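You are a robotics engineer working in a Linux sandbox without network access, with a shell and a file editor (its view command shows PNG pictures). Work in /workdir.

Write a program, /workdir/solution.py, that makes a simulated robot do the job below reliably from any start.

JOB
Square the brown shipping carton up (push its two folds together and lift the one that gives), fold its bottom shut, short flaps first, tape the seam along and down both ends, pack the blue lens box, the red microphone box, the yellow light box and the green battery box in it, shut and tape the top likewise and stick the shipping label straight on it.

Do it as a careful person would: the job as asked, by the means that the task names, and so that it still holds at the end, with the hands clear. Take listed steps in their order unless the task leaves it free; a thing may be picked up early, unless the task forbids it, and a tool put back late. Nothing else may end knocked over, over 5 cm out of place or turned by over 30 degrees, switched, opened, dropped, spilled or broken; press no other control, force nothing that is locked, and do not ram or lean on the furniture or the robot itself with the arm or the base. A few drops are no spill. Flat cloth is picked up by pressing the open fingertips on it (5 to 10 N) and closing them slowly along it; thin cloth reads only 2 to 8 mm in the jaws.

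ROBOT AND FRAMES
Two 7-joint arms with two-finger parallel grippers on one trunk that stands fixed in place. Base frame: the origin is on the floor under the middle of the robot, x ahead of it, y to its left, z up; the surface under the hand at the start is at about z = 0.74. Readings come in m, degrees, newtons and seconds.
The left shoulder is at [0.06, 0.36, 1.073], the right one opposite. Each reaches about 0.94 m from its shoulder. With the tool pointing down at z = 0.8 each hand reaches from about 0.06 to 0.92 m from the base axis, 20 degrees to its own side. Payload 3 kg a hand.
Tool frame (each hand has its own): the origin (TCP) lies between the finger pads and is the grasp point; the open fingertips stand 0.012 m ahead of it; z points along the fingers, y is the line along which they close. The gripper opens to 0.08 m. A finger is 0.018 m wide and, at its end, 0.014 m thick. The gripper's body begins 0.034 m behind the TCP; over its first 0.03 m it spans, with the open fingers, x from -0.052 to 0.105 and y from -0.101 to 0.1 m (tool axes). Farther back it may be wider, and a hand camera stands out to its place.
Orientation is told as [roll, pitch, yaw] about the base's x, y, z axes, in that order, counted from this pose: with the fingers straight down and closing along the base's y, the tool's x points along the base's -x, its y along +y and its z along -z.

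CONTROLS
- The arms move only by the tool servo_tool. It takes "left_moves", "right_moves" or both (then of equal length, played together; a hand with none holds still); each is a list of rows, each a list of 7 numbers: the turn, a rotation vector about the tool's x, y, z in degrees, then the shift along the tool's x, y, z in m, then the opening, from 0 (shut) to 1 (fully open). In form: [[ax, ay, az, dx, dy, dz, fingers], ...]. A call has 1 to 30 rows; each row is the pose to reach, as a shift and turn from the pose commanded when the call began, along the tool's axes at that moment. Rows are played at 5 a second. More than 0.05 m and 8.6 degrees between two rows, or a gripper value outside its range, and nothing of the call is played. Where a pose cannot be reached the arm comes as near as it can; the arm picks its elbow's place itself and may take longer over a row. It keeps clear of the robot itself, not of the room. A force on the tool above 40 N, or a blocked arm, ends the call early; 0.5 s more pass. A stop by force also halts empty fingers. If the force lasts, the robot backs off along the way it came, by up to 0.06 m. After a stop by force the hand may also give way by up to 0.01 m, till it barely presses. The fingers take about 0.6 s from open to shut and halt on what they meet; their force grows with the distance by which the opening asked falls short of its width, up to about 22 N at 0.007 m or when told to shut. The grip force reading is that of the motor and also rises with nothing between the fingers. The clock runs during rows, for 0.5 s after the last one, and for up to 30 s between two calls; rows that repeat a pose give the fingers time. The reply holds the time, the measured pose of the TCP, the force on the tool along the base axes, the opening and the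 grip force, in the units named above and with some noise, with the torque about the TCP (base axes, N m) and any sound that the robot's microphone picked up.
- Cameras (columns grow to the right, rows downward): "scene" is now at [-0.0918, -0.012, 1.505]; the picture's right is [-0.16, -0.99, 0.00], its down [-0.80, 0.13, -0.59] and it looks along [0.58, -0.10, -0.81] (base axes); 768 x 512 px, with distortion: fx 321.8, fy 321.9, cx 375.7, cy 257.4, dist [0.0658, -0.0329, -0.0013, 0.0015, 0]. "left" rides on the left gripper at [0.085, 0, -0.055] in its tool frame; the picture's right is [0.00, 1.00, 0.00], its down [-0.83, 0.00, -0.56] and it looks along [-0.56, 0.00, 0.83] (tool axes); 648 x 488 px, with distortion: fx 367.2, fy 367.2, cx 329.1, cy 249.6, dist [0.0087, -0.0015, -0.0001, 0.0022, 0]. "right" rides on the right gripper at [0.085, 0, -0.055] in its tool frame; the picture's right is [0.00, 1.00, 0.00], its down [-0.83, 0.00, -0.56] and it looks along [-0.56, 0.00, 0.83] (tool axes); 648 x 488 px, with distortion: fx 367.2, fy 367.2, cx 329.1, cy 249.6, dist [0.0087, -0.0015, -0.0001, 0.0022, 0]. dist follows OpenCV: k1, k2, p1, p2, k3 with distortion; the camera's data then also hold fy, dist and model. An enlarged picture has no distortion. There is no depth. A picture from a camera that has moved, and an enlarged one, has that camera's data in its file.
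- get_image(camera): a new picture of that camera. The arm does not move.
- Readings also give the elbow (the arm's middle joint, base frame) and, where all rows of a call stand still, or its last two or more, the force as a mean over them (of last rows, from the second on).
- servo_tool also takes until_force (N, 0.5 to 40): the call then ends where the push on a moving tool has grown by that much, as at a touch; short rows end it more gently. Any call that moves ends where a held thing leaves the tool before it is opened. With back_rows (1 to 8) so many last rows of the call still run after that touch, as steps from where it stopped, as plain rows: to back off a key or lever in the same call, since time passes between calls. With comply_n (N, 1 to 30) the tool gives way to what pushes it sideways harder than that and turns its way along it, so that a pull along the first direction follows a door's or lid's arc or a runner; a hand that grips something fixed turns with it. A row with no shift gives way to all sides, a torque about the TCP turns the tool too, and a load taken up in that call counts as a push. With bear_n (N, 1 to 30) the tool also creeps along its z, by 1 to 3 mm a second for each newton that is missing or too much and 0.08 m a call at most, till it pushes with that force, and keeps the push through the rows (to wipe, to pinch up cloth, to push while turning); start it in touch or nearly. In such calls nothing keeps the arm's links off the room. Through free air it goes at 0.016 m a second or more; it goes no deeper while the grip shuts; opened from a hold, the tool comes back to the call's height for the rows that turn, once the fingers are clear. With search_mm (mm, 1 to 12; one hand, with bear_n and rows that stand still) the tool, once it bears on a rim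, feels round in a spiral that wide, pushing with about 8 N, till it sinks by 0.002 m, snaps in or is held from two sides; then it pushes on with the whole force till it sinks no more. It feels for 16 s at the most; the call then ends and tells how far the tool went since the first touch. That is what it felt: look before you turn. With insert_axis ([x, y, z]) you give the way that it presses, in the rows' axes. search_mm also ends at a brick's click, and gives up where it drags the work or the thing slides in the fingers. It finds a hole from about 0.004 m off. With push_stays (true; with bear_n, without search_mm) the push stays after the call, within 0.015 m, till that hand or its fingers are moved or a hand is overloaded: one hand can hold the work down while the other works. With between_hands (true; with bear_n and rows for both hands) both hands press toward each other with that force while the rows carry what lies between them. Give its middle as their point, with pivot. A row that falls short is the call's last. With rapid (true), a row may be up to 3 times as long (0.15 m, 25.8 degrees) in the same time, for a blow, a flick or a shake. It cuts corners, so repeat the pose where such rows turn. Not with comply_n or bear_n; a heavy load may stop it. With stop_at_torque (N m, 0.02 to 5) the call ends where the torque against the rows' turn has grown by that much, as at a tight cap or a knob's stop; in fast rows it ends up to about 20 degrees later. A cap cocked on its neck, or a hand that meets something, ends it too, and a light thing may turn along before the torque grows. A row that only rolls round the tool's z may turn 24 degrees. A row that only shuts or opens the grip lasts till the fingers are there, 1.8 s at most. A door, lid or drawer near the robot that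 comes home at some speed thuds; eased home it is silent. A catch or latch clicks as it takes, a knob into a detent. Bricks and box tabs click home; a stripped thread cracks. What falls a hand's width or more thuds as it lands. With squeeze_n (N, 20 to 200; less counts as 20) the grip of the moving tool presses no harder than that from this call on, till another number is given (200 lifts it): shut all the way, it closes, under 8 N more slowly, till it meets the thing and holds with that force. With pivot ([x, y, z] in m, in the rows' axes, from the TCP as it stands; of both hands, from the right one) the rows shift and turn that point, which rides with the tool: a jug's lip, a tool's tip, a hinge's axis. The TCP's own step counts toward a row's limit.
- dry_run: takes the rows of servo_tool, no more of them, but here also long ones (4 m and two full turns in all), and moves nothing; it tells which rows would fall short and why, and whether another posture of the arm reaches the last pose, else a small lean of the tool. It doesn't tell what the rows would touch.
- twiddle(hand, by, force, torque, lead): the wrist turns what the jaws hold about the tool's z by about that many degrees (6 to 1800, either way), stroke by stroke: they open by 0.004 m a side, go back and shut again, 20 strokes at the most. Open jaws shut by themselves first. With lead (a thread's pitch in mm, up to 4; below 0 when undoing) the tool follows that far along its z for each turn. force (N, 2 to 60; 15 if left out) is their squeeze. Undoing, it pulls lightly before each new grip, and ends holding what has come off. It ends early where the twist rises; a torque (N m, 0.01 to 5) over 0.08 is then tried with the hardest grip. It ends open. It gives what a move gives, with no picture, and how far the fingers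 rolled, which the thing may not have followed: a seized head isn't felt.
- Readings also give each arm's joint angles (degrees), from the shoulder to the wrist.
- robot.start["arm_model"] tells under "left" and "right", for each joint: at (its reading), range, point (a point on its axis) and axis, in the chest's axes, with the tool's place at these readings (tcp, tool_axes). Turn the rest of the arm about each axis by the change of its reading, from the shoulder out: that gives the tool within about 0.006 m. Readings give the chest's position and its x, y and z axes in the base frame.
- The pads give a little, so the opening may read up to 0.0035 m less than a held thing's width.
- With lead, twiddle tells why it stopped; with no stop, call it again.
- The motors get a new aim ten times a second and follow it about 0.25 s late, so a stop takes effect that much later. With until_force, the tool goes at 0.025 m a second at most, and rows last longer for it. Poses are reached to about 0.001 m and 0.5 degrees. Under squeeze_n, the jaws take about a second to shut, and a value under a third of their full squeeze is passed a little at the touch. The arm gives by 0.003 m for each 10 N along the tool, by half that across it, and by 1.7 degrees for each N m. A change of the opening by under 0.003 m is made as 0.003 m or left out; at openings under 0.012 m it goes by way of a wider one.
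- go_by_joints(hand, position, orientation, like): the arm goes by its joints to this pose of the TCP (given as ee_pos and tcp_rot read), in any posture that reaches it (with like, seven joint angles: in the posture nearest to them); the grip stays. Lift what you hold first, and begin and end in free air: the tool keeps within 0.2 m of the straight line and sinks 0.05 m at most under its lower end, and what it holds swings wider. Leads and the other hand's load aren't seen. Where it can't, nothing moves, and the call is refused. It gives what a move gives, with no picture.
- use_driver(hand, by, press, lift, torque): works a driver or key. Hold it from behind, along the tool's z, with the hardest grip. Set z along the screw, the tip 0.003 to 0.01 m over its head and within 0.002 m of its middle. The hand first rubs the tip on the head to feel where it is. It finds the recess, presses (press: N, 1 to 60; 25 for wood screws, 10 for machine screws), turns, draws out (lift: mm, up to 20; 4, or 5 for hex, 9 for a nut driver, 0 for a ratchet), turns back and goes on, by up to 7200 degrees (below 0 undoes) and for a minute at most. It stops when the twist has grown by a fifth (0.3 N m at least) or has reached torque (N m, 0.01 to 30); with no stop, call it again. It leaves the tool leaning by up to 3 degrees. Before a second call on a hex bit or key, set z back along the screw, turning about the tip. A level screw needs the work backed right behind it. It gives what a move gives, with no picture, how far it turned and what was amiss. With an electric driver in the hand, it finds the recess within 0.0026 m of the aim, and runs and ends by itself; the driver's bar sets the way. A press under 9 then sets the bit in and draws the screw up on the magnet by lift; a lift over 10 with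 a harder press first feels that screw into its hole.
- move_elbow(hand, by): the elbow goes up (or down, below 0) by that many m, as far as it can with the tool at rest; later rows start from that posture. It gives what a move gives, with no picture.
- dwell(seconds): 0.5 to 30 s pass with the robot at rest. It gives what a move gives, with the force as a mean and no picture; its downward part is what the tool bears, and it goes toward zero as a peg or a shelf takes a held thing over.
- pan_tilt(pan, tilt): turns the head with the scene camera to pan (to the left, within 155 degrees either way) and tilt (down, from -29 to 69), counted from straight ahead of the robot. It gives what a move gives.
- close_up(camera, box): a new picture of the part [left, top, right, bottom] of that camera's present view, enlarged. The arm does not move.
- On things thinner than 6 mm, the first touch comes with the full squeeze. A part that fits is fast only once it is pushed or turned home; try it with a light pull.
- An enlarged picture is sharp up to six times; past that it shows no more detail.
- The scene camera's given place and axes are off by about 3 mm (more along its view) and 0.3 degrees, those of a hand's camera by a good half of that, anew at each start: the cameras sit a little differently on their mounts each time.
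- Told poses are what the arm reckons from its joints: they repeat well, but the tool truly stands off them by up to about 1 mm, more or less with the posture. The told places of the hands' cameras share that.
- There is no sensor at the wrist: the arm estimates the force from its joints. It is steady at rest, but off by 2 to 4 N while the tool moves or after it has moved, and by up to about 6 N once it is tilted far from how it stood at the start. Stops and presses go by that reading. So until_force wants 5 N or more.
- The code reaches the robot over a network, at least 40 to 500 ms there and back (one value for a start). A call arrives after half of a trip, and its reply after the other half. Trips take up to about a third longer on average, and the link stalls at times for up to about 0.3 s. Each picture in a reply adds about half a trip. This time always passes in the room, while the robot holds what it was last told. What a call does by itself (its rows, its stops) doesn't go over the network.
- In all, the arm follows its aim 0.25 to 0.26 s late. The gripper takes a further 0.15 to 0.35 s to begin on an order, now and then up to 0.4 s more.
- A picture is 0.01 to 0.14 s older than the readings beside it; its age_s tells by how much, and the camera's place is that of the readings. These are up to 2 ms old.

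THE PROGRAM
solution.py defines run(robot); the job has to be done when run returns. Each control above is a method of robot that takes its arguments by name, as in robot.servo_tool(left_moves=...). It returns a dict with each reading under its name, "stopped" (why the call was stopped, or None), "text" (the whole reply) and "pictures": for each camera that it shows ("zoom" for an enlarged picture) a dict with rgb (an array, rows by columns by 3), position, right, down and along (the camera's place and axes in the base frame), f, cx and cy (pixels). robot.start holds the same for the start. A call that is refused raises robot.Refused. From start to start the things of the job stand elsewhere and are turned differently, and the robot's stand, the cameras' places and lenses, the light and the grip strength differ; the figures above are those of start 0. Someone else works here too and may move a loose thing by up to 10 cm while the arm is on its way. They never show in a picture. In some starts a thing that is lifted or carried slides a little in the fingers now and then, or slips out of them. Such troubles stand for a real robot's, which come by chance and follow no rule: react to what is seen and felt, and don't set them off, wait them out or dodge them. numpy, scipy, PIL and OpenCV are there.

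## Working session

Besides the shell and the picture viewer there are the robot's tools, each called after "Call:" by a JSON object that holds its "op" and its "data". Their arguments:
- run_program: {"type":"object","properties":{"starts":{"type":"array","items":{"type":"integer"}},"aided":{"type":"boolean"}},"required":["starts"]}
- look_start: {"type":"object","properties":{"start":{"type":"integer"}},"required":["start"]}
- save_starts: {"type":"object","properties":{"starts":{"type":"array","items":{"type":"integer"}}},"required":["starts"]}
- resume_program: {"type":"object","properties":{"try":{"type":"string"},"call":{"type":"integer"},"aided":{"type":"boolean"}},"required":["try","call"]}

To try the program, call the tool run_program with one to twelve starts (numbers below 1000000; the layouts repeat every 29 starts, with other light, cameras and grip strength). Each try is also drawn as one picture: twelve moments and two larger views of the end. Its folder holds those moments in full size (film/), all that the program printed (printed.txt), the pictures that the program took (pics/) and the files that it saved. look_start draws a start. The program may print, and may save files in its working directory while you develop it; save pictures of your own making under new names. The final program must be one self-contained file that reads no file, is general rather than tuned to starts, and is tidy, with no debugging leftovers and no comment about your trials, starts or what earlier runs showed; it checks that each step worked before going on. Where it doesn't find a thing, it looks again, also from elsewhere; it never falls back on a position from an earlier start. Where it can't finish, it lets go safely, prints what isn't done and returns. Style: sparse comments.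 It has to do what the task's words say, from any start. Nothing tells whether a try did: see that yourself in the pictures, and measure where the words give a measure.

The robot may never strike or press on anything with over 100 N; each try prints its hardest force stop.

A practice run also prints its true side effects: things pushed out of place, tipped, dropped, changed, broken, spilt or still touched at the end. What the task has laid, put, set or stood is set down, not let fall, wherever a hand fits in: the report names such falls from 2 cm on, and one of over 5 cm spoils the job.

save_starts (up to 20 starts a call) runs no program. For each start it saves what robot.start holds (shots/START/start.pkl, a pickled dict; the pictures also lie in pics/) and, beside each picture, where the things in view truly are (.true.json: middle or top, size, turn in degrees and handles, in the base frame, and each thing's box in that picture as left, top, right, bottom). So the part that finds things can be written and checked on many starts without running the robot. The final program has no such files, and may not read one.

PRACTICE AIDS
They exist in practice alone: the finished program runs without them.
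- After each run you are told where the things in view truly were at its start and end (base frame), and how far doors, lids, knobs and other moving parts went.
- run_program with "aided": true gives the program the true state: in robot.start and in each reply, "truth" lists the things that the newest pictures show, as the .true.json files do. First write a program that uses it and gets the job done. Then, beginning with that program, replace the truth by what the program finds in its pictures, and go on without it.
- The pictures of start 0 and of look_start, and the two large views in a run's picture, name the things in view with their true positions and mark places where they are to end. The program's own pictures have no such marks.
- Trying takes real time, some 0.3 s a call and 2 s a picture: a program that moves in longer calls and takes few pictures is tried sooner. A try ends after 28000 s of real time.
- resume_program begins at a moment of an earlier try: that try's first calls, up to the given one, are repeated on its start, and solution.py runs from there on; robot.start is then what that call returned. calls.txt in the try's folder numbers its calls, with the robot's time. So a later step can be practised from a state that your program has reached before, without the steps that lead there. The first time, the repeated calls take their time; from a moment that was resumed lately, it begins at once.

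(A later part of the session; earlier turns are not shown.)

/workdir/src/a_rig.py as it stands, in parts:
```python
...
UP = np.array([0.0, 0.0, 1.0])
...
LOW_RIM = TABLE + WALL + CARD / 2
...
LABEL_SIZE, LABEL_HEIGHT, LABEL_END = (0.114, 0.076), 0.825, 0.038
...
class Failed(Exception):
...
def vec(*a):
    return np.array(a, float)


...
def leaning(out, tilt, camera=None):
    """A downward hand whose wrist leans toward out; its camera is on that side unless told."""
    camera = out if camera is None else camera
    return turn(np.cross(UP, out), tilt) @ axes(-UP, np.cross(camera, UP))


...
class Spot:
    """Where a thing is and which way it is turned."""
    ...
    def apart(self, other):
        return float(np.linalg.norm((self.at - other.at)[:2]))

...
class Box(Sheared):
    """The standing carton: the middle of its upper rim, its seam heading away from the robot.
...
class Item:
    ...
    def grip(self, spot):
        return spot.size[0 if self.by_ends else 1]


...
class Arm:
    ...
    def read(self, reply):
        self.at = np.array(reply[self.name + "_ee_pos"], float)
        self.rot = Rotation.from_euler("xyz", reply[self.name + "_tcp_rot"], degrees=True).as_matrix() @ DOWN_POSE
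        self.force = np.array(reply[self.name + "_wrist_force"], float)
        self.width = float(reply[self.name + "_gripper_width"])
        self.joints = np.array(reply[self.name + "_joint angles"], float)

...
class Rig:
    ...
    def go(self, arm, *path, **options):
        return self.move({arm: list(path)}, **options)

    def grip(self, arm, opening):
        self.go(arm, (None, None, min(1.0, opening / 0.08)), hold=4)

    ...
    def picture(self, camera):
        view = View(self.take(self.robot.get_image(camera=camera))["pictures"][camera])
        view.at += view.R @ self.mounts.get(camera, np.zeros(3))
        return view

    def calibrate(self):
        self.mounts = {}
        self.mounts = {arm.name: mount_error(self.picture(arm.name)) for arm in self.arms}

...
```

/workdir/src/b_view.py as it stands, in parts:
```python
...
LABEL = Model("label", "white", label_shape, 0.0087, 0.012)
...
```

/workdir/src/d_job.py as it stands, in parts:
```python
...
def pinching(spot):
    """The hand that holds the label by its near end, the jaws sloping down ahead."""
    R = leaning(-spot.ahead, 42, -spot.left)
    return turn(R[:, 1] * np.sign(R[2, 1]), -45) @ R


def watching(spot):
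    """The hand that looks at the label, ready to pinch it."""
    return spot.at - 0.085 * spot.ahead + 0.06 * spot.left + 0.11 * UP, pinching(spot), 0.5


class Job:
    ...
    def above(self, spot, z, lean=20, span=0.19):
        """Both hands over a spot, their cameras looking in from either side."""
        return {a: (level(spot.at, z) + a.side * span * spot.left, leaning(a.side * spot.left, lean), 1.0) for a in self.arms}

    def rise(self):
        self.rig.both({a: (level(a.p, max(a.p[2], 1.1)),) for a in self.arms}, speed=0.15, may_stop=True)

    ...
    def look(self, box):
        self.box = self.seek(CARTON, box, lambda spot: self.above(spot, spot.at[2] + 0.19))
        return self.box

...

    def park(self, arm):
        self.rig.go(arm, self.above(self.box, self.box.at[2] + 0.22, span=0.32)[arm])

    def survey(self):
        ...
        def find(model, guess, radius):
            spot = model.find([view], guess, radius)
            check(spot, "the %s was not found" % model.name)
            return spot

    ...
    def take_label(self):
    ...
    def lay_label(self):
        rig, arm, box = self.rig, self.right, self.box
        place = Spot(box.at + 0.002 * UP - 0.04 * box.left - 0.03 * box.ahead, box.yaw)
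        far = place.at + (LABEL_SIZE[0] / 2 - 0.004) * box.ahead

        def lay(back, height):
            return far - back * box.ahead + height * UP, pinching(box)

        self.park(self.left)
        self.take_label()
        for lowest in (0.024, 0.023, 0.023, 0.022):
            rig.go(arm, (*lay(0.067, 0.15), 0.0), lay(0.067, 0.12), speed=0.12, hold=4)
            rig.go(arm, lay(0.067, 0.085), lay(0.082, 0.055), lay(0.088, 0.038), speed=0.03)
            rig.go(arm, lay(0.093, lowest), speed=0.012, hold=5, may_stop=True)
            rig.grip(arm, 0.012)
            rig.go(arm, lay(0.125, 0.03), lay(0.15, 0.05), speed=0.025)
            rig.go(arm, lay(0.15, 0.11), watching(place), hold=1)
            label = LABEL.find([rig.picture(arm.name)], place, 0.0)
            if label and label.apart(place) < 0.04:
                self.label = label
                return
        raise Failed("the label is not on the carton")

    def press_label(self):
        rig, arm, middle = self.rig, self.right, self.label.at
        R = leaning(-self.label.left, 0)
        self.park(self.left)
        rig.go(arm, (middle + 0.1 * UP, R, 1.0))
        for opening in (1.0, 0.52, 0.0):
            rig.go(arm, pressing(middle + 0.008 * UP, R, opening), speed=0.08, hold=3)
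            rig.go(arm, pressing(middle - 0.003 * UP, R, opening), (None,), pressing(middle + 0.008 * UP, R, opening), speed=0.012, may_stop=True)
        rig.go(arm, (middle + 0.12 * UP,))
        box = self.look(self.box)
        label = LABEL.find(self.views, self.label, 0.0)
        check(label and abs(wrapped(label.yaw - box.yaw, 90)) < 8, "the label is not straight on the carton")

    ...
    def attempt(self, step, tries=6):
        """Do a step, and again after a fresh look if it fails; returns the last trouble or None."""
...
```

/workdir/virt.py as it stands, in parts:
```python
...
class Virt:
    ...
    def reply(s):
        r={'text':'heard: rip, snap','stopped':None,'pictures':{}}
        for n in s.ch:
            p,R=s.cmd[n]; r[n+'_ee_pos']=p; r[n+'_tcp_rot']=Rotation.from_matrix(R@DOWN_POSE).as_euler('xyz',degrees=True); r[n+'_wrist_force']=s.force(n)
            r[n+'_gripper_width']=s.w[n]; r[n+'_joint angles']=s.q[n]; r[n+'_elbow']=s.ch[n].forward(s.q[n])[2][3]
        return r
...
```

View /tmp/a.png

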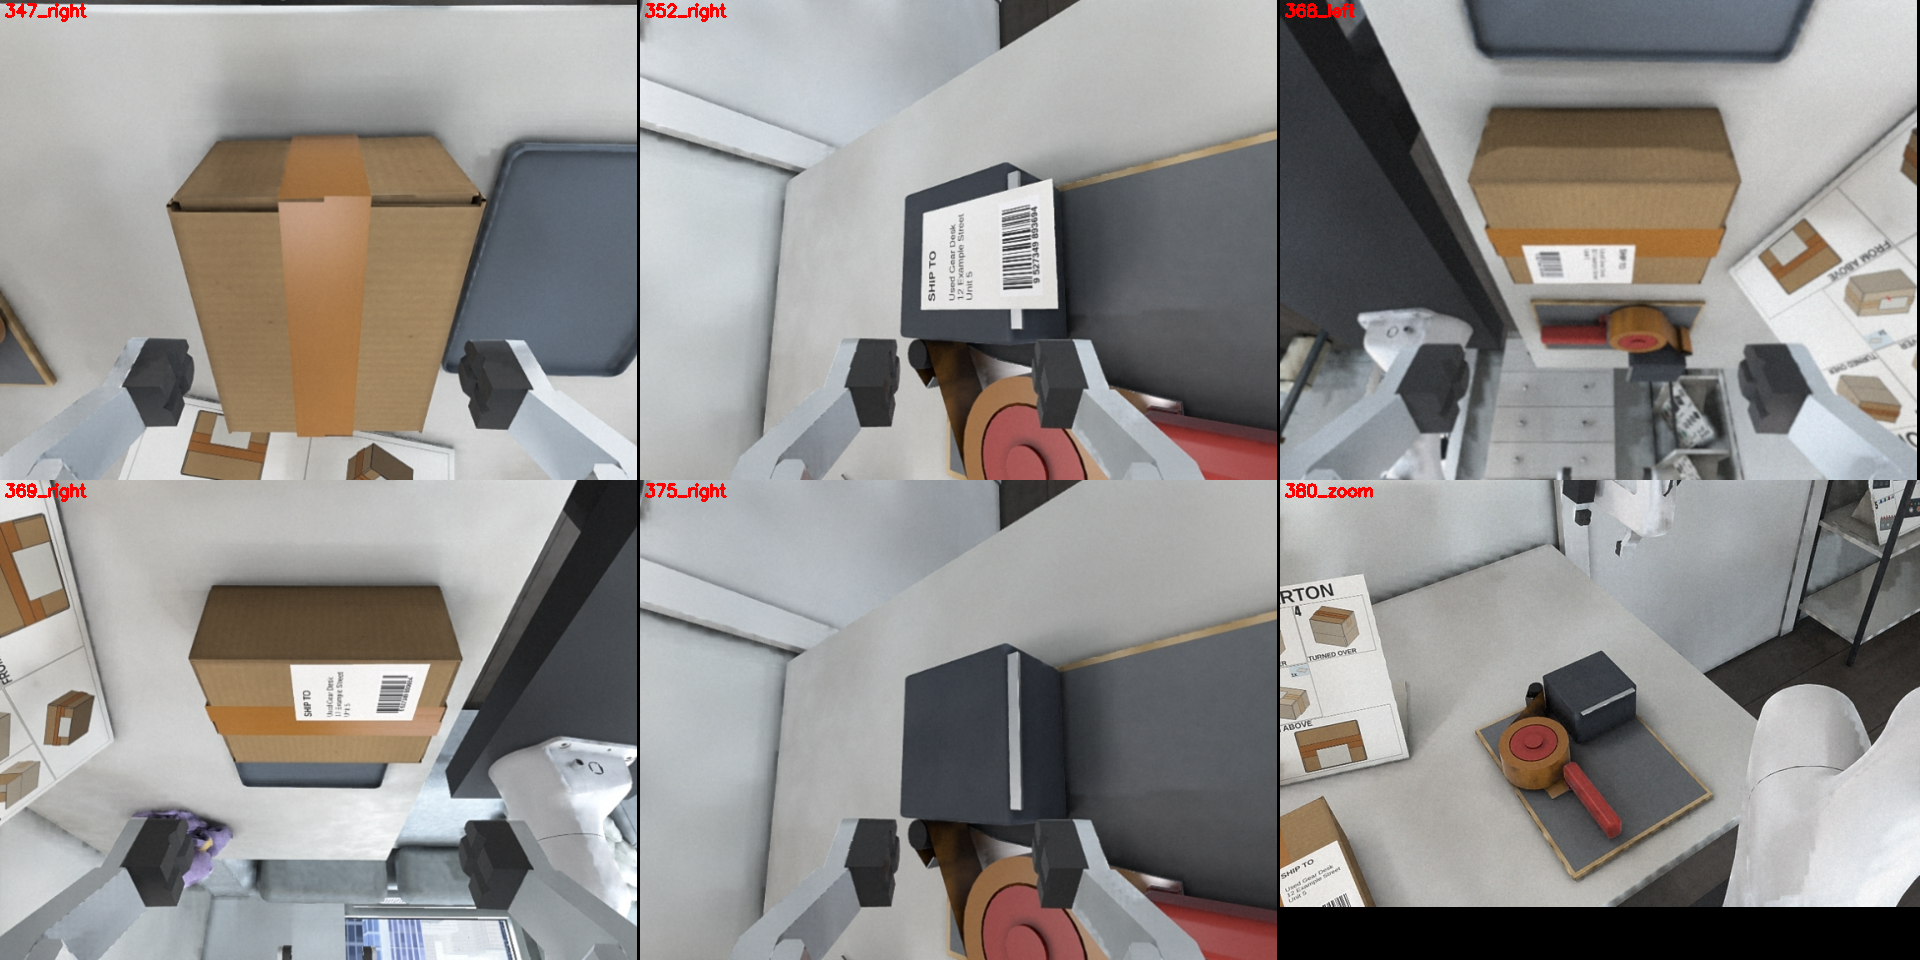

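```bash
cd /workdir; sed -n 300,334p runs/099_start337/calls.txt | cut -c1-200; echo; tail -32 runs/099_start338/calls.txt; cat b.sh; cat src/x_dbg.py | head -130; ls dev
```

```text
300 605.6 s servo_tool
301 605.7 s get_image
302 608.9 s servo_tool
303 610.5 s servo_tool
304 615.2 s servo_tool
305 616.3 s servo_tool
306 616.5 s get_image
307 618.3 s servo_tool
308 620.0 s servo_tool
309 625.6 s servo_tool
310 629.7 s servo_tool
311 635.8 s servo_tool
312 639.6 s servo_tool
313 642.7 s servo_tool
314 644.8 s servo_tool
315 648.2 s servo_tool
316 650.0 s servo_tool
317 652.9 s servo_tool
318 654.7 s servo_tool
319 657.6 s servo_tool
320 662.4 s go_by_joints
321 662.6 s get_image
322 662.8 s get_image
323 664.8 s servo_tool
324 669.5 s servo_tool
325 670.5 s servo_tool
326 671.8 s go_by_joints
327 672.0 s get_image
328 674.0 s servo_tool
329 676.7 s servo_tool
330 678.3 s pan_tilt
331 678.4 s get_image
332 678.7 s close_up
333 683.0 s servo_tool
334 683.1 s get_image

288 610.4 s servo_tool
289 613.8 s servo_tool
290 614.0 s get_image
291 617.5 s servo_tool
292 619.8 s servo_tool
293 624.2 s servo_tool
294 625.3 s servo_tool
295 625.6 s get_image
296 627.6 s servo_tool
297 629.4 s servo_tool
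298 635.1 s servo_tool
299 639.3 s servo_tool
300 644.7 s servo_tool
301 648.7 s servo_tool
302 651.9 s servo_tool
303 654.0 s servo_tool
304 657.6 s servo_tool
305 659.4 s servo_tool
306 659.6 s get_image
307 661.0 s servo_tool
308 663.4 s servo_tool
309 665.8 s servo_tool
310 668.8 s servo_tool
311 670.8 s servo_tool
312 673.8 s servo_tool
313 675.8 s servo_tool
314 678.7 s servo_tool
315 680.1 s servo_tool
316 682.8 s servo_tool
317 684.4 s go_by_joints
318 684.8 s get_image
319 685.2 s get_image
#!/bin/bash
# b.sh [extra files]: development build
cd /workdir; cat src/a_rig.py src/b_view.py $(ls src/c_*.py 2>/dev/null) src/d_job.py src/x_dbg.py "$@" > solution.py && python3 -m py_compile solution.py


# ---- development only
import json, sys
np.set_printoptions(precision=4, suppress=True, linewidth=200)
LOG = open('log.txt', 'w'); LOOKS = open('looks.jsonl', 'w'); TR = {}; LASTPIC = []
def log(*a): print(*a, file=LOG, flush=True)
def short_name(n): return n.replace('brown shipping carton', 'C')
def summary(truth):
    out = []
    for t in truth:
        n = short_name(t['name'])
        if 'now' in t:
            if abs(t['now']) > 2.5 and n not in ('C back wall', 'C right wall'): out.append(''.join(w[0] for w in n.split()[1:]) + '=%.0f' % t['now'])
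        elif 'centre' in t and 'yaw' in t:
            o = TR.get(n)
            if o is None or np.linalg.norm(np.subtract(o['centre'], t['centre'])) > 0.0025 or abs(o['yaw'] - t['yaw']) > 1.5 or abs(o['tilt'] - t['tilt']) > 1.5:
                out.append('%s%s y%.0f t%.0f' % (n.split()[-2 if 'box' in n else -1], t['centre'], t['yaw'], t['tilt']))
            else: continue
        TR[n] = t
    return ' '.join(sorted(out))
_take = Rig.take
def take(self, reply):
    r = _take(self, reply); self.reply = reply
    f = sys._getframe(1); names = []
    while f:
        if isinstance(f.f_locals.get('self'), Job): names.append('%s:%d' % (f.f_code.co_name, f.f_lineno))
        f = f.f_back
    s = '#%s %.0fs %s ' % (getattr(self.robot, '_n', '?'), reply.get('time', 0), names[0] if names else '')
    if 'pictures' in reply and reply['pictures']: LASTPIC.append((getattr(self.robot, '_n', 0), list(reply['pictures'])))
    for a in self.arms:
        q = np.array(reply.get(a.name + '_joint angles', [0] * 7)); m = np.minimum(q - [-164, -99, -164, 6, -164, -33, -209], [164, 99, 164, 174, 164, 179, 119] - q)
        s += '%s%s F%s w%.0f %s' % (a.name[0].upper(), np.round(a.at, 3).tolist(), np.round(a.force).astype(int).tolist(), a.width * 1000, ('g%.0f ' % reply.get(a.name + '_gripper_force', 0) if 'pick' in s else '') + ('q%d!%d ' % (m.argmin() + 1, m.min()) if m.min() < 10 else ''))
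    if not reply.get('pictures') or 'time' in reply:
        log(s.replace(', ', ','), summary(reply.get('truth') or []).replace(', ', ','))
        log('   q', *[np.round(reply[a.name + '_joint angles']).astype(int).tolist() + np.round(reply[a.name + '_elbow'], 2).tolist() for a in self.arms])
    else: summary(reply.get('truth') or [])
    for l in reply.get('text', '').split('\n'):
        if l.strip() and not l.startswith(('left_', 'right_', 'time', 'chest', 'head', 'left joints', 'right joints', 'truth', 'stops so far')) and not reply.get('pictures'): log('   >', l[:260])
    return r
Rig.take = take
def T(rig, name):
    for t in rig.reply.get('truth') or []:
        if short_name(t['name']) == name: return t
    return TR.get(name)
RIG = []
def true_of(m, guess):
    rig = RIG[0]
    if m is FLAT:
        t = T(rig, 'C'); y = t['yaw'] + 90; w = T(rig, 'C back wall') or t; return Spot(level(t['centre'], TABLE) - 0.08 * cos(w.get('now', 178) - 180) * heading(y + 90), y)
    if m is GUN:
        t = T(rig, 'red tape gun'); y = t['yaw']; return Spot(level(t['centre'], GUN_HEIGHT) - 0.0285 * heading(y) - 0.0176 * heading(y + 90), y)
    if m is LABEL:
        t = T(rig, 'shipping label'); return Spot(vec(*t['centre']), t['yaw'] + 90)
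    if m is CARTON:
        t = T(rig, 'C'); w = T(rig, 'C back wall'); return Spot(level((vec(*t['centre']) + vec(*w['centre'])) / 2, guess.at[2]), guess.yaw + wrapped(t['yaw'] - guess.yaw, 180))
    t = T(rig, m.name); return Spot(vec(*t['centre']), wrapped(t['yaw'], 90))
def js(s): return None if s is None else {k: (np.asarray(v).tolist()) for k, v in s.__dict__.items()}
_find = Model.find
def find(self, views, guess, *a):
    r = _find(self, views, guess, *a)
    try: t = true_of(self, guess)
    except Exception: t = None
    print(json.dumps({'kind': self.name, 'guess': js(guess), 'found': js(r), 'true': js(t), 'score': self.score, 'pics': [v.n for v in views]}), file=LOOKS, flush=True)
    log('   SEE %s %.2f' % (self.name, self.score), 'NONE' if r is None else 'from guess %s err %s %s' % (Spot.since(r, guess).round(), t and Spot.since(r, t).round(1), (np.round(r.flaps), round(float(r.shear), 1)) if self is CARTON else round(float(r.shear), 1) if self is FLAT else 'ON SIDE' if isinstance(r, Lying) and r.size[1] < r.size[2] else ''))
    return r
Model.find = find
_vinit = View.__init__
def vinit(self, p): _vinit(self, p); self.n = LASTPIC[-1] if LASTPIC else None
View.__init__ = vinit
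_taped = tape_cover
def tape_cover(*a): r = _taped(*a); log('   TAPE', np.round(r, 2)); return r
_packed = is_packed
def is_packed(*a): r = _packed(*a); log('   PACKED', a[2].colour, r); return r
_finit = Failed.__init__
def finit(self, *a): _finit(self, *a); log('   FAILED', *a); print('failed:', *a)
Failed.__init__ = finit

CAM_AT, CAM_ALONG = vec(0.085, 0, -0.055), unit(vec(-0.562, 0, 0.827))
def view_pose(target, along, dist, y):
    along = unit(along); y = unit(np.asarray(y, float) - np.dot(y, along) * along)
    R = axes(along, y) @ axes(CAM_ALONG, vec(0, 1, 0)).T
    return np.asarray(target) - along * dist - R @ CAM_AT, R
def swing(rig, arm, p, R, like=None):
    rpy = Rotation.from_matrix(R @ DOWN_POSE).as_euler("xyz", degrees=True)
    rig.take(rig.robot.go_by_joints(hand=arm.name, position=[float(v) for v in p], orientation=[float(v) for v in rpy], **({} if like is None else {"like": [float(v) for v in like]}))); arm.sync()

import pickle, copy
STATES = {}; JOB = []
_jinit = Job.__init__
def jinit(self, robot): JOB.append(self); _jinit(self, robot); RIG.append(self.rig)
Job.__init__ = jinit
def dump(rig):
    if not JOB: return
    st = {k: (type(v).__name__, v.__dict__) if isinstance(v, Spot) else {n: s.__dict__ for n, s in v.items()} if k == 'goods' else v for k, v in JOB[0].__dict__.items() if isinstance(v, (Spot, float)) or k == 'goods'}
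    with open('states.pkl', 'ab') as f: pickle.dump((getattr(rig.robot, '_n', 0), [(a.p, a.R, a.g) for a in rig.arms], st), f)
_play = Rig.play
def play(self, *a): dump(self); return _play(self, *a)
Rig.play = play
def restore(robot, name, n, first=None):
    """state after log line #n"""
    job = Job(robot); f = open('/workdir/runs/%s/states.pkl' % name, 'rb')
    while True:
        k, arms, st = pickle.load(f)
        if k >= n: break
    for cam in ('left', 'right'):
        g = '/workdir/runs/%s/pics/000_%s' % (first or name, cam); d = json.load(open(g + '.json')); d['rgb'] = cv2.imread(g + '.png')[..., ::-1].copy(); job.rig.mounts[cam] = mount_error(View(d))
    for a, (p, R, g) in zip(job.arms, arms): a.p, a.R, a.g = p, R, g
    for k, v in st.items():
        setattr(job, k, {n: Lying(**{'size': [i.size for i in ITEMS if i.name == n][0], **d}) for n, d in v.items()} if k == 'goods' else globals()[v[0]](**v[1]) if isinstance(v, tuple) else v)
    return job

_run = run
def run(robot):
    try: _run(robot)
    finally:
        if QUIET: robot.pan_tilt(pan=150, tilt=-25); robot.get_image(camera='scene')
QUIET = True

_hm = handle_widths
def handle_widths(v):
    m = _hm(v); log('   GUN', m); return m
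box.py
cart.py
core.py
d_job_v1.py
dbg.py
dbg2.txt
dry.py
e1.py
e10.py
e11.py
e12.py
e13.py
e14.py
e15.py
e16.py
e17.py
e18.py
e19.py
e2.py
e2_square.py
e3.py
e4.py
e5.py
e6.py
e7.py
e8.py
e9.py
f1.py
f10.py
f11.py
f2.py
f3.py
gdrop.py
gun.py
h1.py
h2.py
h3.py
h4.py
h5.py
h6.py
i1.py
i2.py
i3.py
i4.py
idrop.py
j1.py
k1.py
k2.py
k3.py
k4.py
kin.py
tb.py
truth.py
x_dbg_v1.py
```

```bash
cd /workdir; cat > dev/l1.py <<'EOF'

def run(robot):
    job = Job(robot); rig = job.rig; arm = job.right
    print(robot.start['text'])
    box = job.box = Box(vec(0.421, 0.091, LOW_RIM), 0.0, 0.0, (90, 90, 90, 90))
    place = Spot(box.at + 0.002 * UP - 0.04 * box.left - 0.03 * box.ahead, box.yaw)
    far = place.at + (LABEL_SIZE[0] / 2 - 0.004) * box.ahead
    def lay(back, height):
        return far - back * box.ahead + height * UP, pinching(box)
    try:
        rig.go(arm, lay(0.15, 0.11), watching(place), hold=1)
    except Failed as e:
        print('FAILED', e)
    print(rig.reply['text'])
    print(watching(place))
    rig.picture('right'); rig.picture('scene')
EOF
./b.sh dev/l1.py
```

```text
(no output)
```

Call:
{"op": "resume_program", "data": {"try": "099_start337", "call": 315}}

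```text
start 337: the program ran to its end; ended at 651 s after 3 calls; force stops 0; side effects: none; picture: runs/100_start337/film.png
truly, at the start (base frame, m): brown shipping carton middle [0.448, 0.054, 0.742], turned -86.0 degrees; blue lens box middle [0.524, 0.366, 0.766], turned -87.0 degrees; brown shipping carton inside top [0.404, 0.051, 0.823], turned -86.0 degrees; red microphone box middle [0.497, 0.278, 0.76], turned -3.0 degrees; yellow light box middle [0.391, 0.37, 0.759], turned 2.0 degrees; green battery box middle [0.373, 0.28, 0.758], turned -6.0 degrees; shipping label middle [0.504, -0.418, 0.825], turned -91.0 degrees; brown shipping carton back top flap middle [0.551, -0.099, 0.751], turned to 0.0 degrees (shut 90.0, open 0.0); carton leaflet middle [0.781, 0.048, 0.873], turned -108.0 degrees; shallow goods tray middle [0.446, 0.325, 0.747], turned -91.0 degrees; brown shipping carton back wall middle [0.46, -0.106, 0.751], turned to 178.0 degrees (shut 90.0, open 0.0); red tape gun middle [0.445, -0.293, 0.779], turned -1.0 degrees; brown shipping carton front top flap middle [0.539, 0.06, 0.742], turned to 0.0 degrees (shut 90.0, open 0.0); brown shipping carton left top flap middle [0.533, 0.09, 0.748], turned to 0.0 degrees (shut 90.0, open 0.0); label feeder middle [0.53, -0.418, 0.787], turned -91.0 degrees; brown shipping carton back bottom flap middle [0.369, -0.112, 0.751], turned to 0.0 degrees (shut 90.0, open 0.0)
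truly, at the end (base frame, m): brown shipping carton middle [0.421, 0.173, 0.792], turned 0.0 degrees; blue lens box middle [0.347, 0.103, 0.769], turned 178.0 degrees; brown shipping carton inside top [0.421, 0.091, 0.748], turned 0.0 degrees; red microphone box middle [0.426, 0.09, 0.759], turned -89.0 degrees; yellow light box middle [0.423, 0.12, 0.79], turned -89.0 degrees; shipping label middle [0.395, 0.05, 0.845], turned -90.0 degrees; brown shipping carton left top flap middle [0.351, 0.092, 0.839], turned to 89.9 degrees (shut 90.0, open 0.0); brown shipping carton left wall middle [0.31, 0.091, 0.792], turned to 88.7 degrees (shut 90.0, open 0.0); brown shipping carton back top flap middle [0.424, 0.05, 0.843], turned to 90.1 degrees (shut 90.0, open 0.0); brown shipping carton front top flap middle [0.421, 0.132, 0.843], turned to 90.2 degrees (shut 90.0, open 0.0); brown shipping carton back wall middle [0.424, 0.01, 0.792], turned to 91.3 degrees (shut 90.0, open 0.0); shallow goods tray middle [0.446, 0.325, 0.747], turned -91.0 degrees; red tape gun middle [0.448, -0.293, 0.779], turned -1.0 degrees
truly, parts that move: brown shipping carton back top flap turns from 90 (shut) to 0 (open) degrees: 0 at the start, -83.8 to 90.3 on the way, 90.1 at the end; brown shipping carton back wall turns from 90 (shut) to 0 (open) degrees: 178 at the start, 45 to 178 on the way, 91.3 at the end; brown shipping carton front top flap turns from 90 (shut) to 0 (open) degrees: 0 at the start, -84.1 to 90.3 on the way, 90.2 at the end; brown shipping carton left top flap turns from 90 (shut) to 0 (open) degrees: 0 at the start, 0 to 113.4 on the way, 89.9 at the end; brown shipping carton back bottom flap turns from 90 (shut) to 0 (open) degrees: 0 at the start, 0 to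 90.3 on the way, 90 at the end; brown shipping carton left wall turns from 90 (shut) to 0 (open) degrees: 2 at the start, 2 to 135 on the way, 88.7 at the end; brown shipping carton left bottom flap turns from 90 (shut) to 0 (open) degrees: 0 at the start, 0 to 172 on the way, 89.7 at the end; brown shipping carton front bottom flap turns from 90 (shut) to 0 (open) degrees: 0 at the start, 0 to 90.4 on the way, 90 at the end
time: 648.2
left_ee_pos: [0.4199, 0.4125, 1.0632]
left_tcp_rot: [-0.1, -20.0, -89.8]
left_wrist_force: [-0.2, 0.8, 0.7]
left_ft_torque: [-0.01, -0.08, 0.15]
left_gripper_width: 0.08
left_gripper_force: 0.0
left_joint angles: [-9.5, -29.1, -7.1, 148.8, 17.3, 66.7, -113.1]
left_elbow: [-0.023, 0.3561, 1.389]
right_ee_pos: [0.2954, 0.0524, 0.8944]
right_tcp_rot: [-51.8, 31.8, 56.4]
right_wrist_force: [-2.0, -0.6, -2.1]
right_ft_torque: [0.03, -0.08, 0.13]
right_gripper_width: 0.0124
right_gripper_force: 0.1
right_joint angles: [47.9, 30.4, 30.7, 113.9, -49.3, 95.2, 31.4]
right_elbow: [0.1768, -0.1681, 1.31]
right joints allow a turn about the tool's z of: [90.0, -250.0]
chest position: [0.0, 0.0001, 1.0731]
chest axes: [[1.0, 0.0, 0.0], [0.0, 1.0, 0.0], [0.0, 0.0, 1.0]]
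head pan, tilt: [0.1, 49.9]
failed: the right hand could not reach its goal
FAILED the right hand could not reach its goal
time: 650.0
left_ee_pos: [0.4198, 0.4125, 1.0633]
left_tcp_rot: [-0.1, -20.0, -89.8]
left_wrist_force: [0.5, 0.5, 1.0]
left_ft_torque: [0.07, -0.08, 0.18]
left_gripper_width: 0.08
left_gripper_force: 0.0
left_joint angles: [-9.5, -29.1, -7.1, 148.8, 17.3, 66.7, -113.2]
left_elbow: [-0.023, 0.3561, 1.389]
right_ee_pos: [0.2978, 0.0681, 0.9556]
right_tcp_rot: [-51.9, 31.7, 56.5]
right_wrist_force: [-2.1, -2.0, -2.2]
right_ft_torque: [0.0, 0.01, 0.08]
right_gripper_width: 0.0404
right_gripper_force: 0.0
right_joint angles: [48.1, 25.8, 31.8, 110.5, -47.3, 100.2, 26.1]
right_elbow: [0.1618, -0.181, 1.3269]
right hand out of reach, approached as far as the arm can: row 3 (row 3: the arm would meet the other arm; short by 0.013 m and 0.0 degrees)
right joints allow a turn about the tool's z of: [50.0, -250.0]
chest position: [0.0, 0.0001, 1.0731]
chest axes: [[1.0, 0.0, 0.0], [0.0, 1.0, 0.0], [0.0, 0.0, 1.0]]
head pan, tilt: [0.1, 49.9]
(array([0.306, 0.111, 0.955]), array([[-0.4731, -0.7431,  0.4731],
       [-0.7071,  0.    , -0.7071],
       [ 0.5255, -0.6691, -0.5255]]), 0.5)
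```

```bash
cd /workdir; cp -r src src_099; python3 - <<'EOF'
import re
p='src/d_job.py'; s=open(p).read()
s=s.replace('''    def park(self, arm):
        self.rig.go(arm, self.above(self.box, self.box.at[2] + 0.22, span=0.32)[arm])
''','''    def park(self, arm, span=0.32):
        self.rig.go(arm, self.above(self.box, self.box.at[2] + 0.22, span=span)[arm], slack=0.03)
''')
old=s[s.index("        self.park(self.left)\n        self.take_label()"):s.index("    def press_label")]
new='''        def is_laid(views):
            label = LABEL.find(views, place, 0.0)
            if label is None or label.apart(place) > 0.04:
                return False
            self.label = label
            return True

        if is_laid(self.views):
            return
        self.park(self.left, 0.39)
        self.take_label()
        for lowest in (0.024, 0.023, 0.023, 0.022):
            rig.go(arm, (*lay(0.067, 0.15), 0.0), lay(0.067, 0.12), speed=0.12, hold=4, slack=0.03)
            rig.go(arm, lay(0.067, 0.085), lay(0.082, 0.055), lay(0.088, 0.038), speed=0.03)
            rig.go(arm, lay(0.093, lowest), speed=0.012, hold=5, may_stop=True)
            rig.grip(arm, 0.012)
            rig.go(arm, lay(0.125, 0.03), lay(0.15, 0.05), speed=0.025, slack=0.03)
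            rig.go(arm, lay(0.15, 0.11), watching(place), hold=1, slack=0.08)
            if is_laid([rig.picture(arm.name)]):
                return
        raise Failed("the label is not on the carton")

'''
s=s.replace(old,new)
s=s.replace('''        R = leaning(-self.label.left, 0)
        self.park(self.left)
''','''        R = leaning(-self.label.left, 0)
        self.park(self.left, 0.39)
''')
open(p,'w').write(s)
EOF
diff src_099/d_job.py src/d_job.py; cat ds.py
cat > dev/l2.py <<'EOF'

def run(robot):
    job = Job(robot); rig = job.rig; arm = job.right
    job.box = Box(vec(0.421, 0.091, LOW_RIM), 0.0, 0.0, (90, 90, 90, 90))
    job.label = Spot(vec(0.504, -0.418, 0.825), -1.0)
    rig.calibrate()
    job.look(job.box)
    print(job.attempt(job.lay_label))
    print(rig.reply['text'])
    here = arm.p, arm.R
    for dy in (0.02, 0.04, 0.06, 0.08):
        r = robot.dry_run(right_moves=[[0,0,0,*(arm.R.T @ vec(0, dy, 0)),0.5]])
        print(dy, r['text'][:300])
    job.rise()
    job.look(job.box)
    job.label = Spot(vec(0.504, -0.418, 0.825), -1.0)
    print('again', job.attempt(job.lay_label), job.label)
    print(job.attempt(job.press_label))
EOF
./b.sh dev/l2.py
```

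```text
85,86c85,86
<     def park(self, arm):
<         self.rig.go(arm, self.above(self.box, self.box.at[2] + 0.22, span=0.32)[arm])
---
>     def park(self, arm, span=0.32):
>         self.rig.go(arm, self.above(self.box, self.box.at[2] + 0.22, span=span)[arm], slack=0.03)
584c584,593
<         self.park(self.left)
---
>         def is_laid(views):
>             label = LABEL.find(views, place, 0.0)
>             if label is None or label.apart(place) > 0.04:
>                 return False
>             self.label = label
>             return True
> 
>         if is_laid(self.views):
>             return
>         self.park(self.left, 0.39)
587c596
<             rig.go(arm, (*lay(0.067, 0.15), 0.0), lay(0.067, 0.12), speed=0.12, hold=4)
---
>             rig.go(arm, (*lay(0.067, 0.15), 0.0), lay(0.067, 0.12), speed=0.12, hold=4, slack=0.03)
591,595c600,602
<             rig.go(arm, lay(0.125, 0.03), lay(0.15, 0.05), speed=0.025)
<             rig.go(arm, lay(0.15, 0.11), watching(place), hold=1)
<             label = LABEL.find([rig.picture(arm.name)], place, 0.0)
<             if label and label.apart(place) < 0.04:
<                 self.label = label
---
>             rig.go(arm, lay(0.125, 0.03), lay(0.15, 0.05), speed=0.025, slack=0.03)
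>             rig.go(arm, lay(0.15, 0.11), watching(place), hold=1, slack=0.08)
>             if is_laid([rig.picture(arm.name)]):
602c609
<         self.park(self.left)
---
>         self.park(self.left, 0.39)
import json, glob, os, sys, re, pickle
for f in ('src/a_rig.py','src/b_view.py'): exec(compile(open('/workdir/'+f).read(),f,'exec'))
np.set_printoptions(precision=4, suppress=True, linewidth=200)
def load(f):
    f=f[:-4] if f.endswith('.png') else f
    d=json.load(open(f+'.json')); d['rgb']=cv2.imread(f+'.png')[...,::-1].copy(); v=View(d); v.file=f+'.png'; return v
def obj(d):
    if d is None: return None
    return (Box if 'flaps' in d else Lying if 'size' in d else Sheared if 'shear' in d else Spot)(**{k:(np.array(v) if k=='at' else tuple(v) if k=='flaps' else v) for k,v in d.items()})
def looks(run):
    fs=[f for f in sorted(glob.glob('/workdir/runs/%s/pics/*.png'%run)) if '/000_' not in f]; out=[]; i=0
    for l in open('/workdir/runs/%s/looks.jsonl'%run):
        d=json.loads(l); files=[]
        for n,(c,) in d['pics']:
            while i<len(fs) and not fs[i].endswith(c+'.png'): i+=1
            if i<len(fs): files.append(fs[i]); i+=1
        if len(files)==len(d['pics']): out.append(dict(kind=d['kind'],guess=obj(d['guess']),true=obj(d['true']),files=files,run=run))
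    return out
RUNS=[os.path.basename(os.path.dirname(f)) for f in sorted(glob.glob('/workdir/runs/*/looks.jsonl')) if open(f).readline().startswith('{"kind": "survey"')]
def ortho(v,o,ex,ey,xr,yr,res,grid=0.01):
    xs=np.arange(xr[0],xr[1],res); ys=np.arange(yr[1],yr[0],-res)
    P=np.asarray(o,float)+xs[None,:,None]*np.asarray(ex,float)+ys[:,None,None]*np.asarray(ey,float)
    uv=v.pixels(P).astype(np.float32); im=cv2.remap(v.rgb,uv[...,0],uv[...,1],cv2.INTER_LINEAR)[...,::-1].copy()
    if grid:
        for x in np.arange(np.ceil(xr[0]/grid)*grid,xr[1],grid):
            c=int(round((x-xr[0])/res)); cv2.line(im,(c,0),(c,8),(0,255,255),1); cv2.putText(im,'%d'%round(x*1000),(c-8,20),0,0.33,(0,0,255),1)
        for y in np.arange(np.ceil(yr[0]/grid)*grid,yr[1],grid):
            c=int(round((yr[1]-y)/res)); cv2.line(im,(0,c),(im.shape[1],c) if abs(y)<1e-6 else (40,c),(0,255,255),1); cv2.putText(im,'%d'%round(y*1000),(2,c-2),0,0.38,(0,0,255),1)
    return im
def pic(run,n,cam):
    """picture taken at log line #n"""
    fs=sorted(glob.glob('/workdir/runs/%s/pics/*.png'%run)); fs=[f for f in fs if '/000_' not in f]
    return fs
def seen(run): return [json.loads(l) for l in open('/workdir/runs/%s/looks.jsonl'%run)]
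def picfile(run):
    """map from log call number to picture file"""
    fs=[f for f in sorted(glob.glob('/workdir/runs/%s/pics/*.png'%run)) if '/000_' not in f]
    ns=[int(m) for m in re.findall(r'^#(\d+) \S+ ', open('/workdir/runs/%s/log.txt'%run).read(), re.M)]
    return fs,ns

MOUNT={}
def cload(f):
    v=load(f); run=f.split('/runs/')[-1].split('/')[0] if '/runs/' in f else f.split('/')[1]; cam=os.path.basename(f)[4:].split('.')[0]
    if cam in ('left','right'):
        if (run,cam) not in MOUNT: MOUNT[run,cam]=mount_error(load('/workdir/runs/%s/pics/000_%s'%(run,cam)))
        v.at=v.at+v.R@MOUNT[run,cam]
    return v
def looks2(run):
    fs=[f for f in sorted(glob.glob('/workdir/runs/%s/pics/*.png'%run)) if '/000_' not in f]
    ns=[int(l.split()[0])+1 for l in open('/workdir/runs/%s/calls.txt'%run) if re.search('get_image|close_up',l)]
    fs=dict(zip(ns,fs))
    return [dict(kind=d['kind'],guess=obj(d['guess']),true=obj(d['true']),found=obj(d['found']),files=[fs.get(n) for n,c in d['pics']],run=run,pics=d['pics']) for d in seen(run)]
MODELS={m.name:m for m in [FLAT,CARTON,GUN,LABEL]+[item_model(i) for i in ITEMS]}
```

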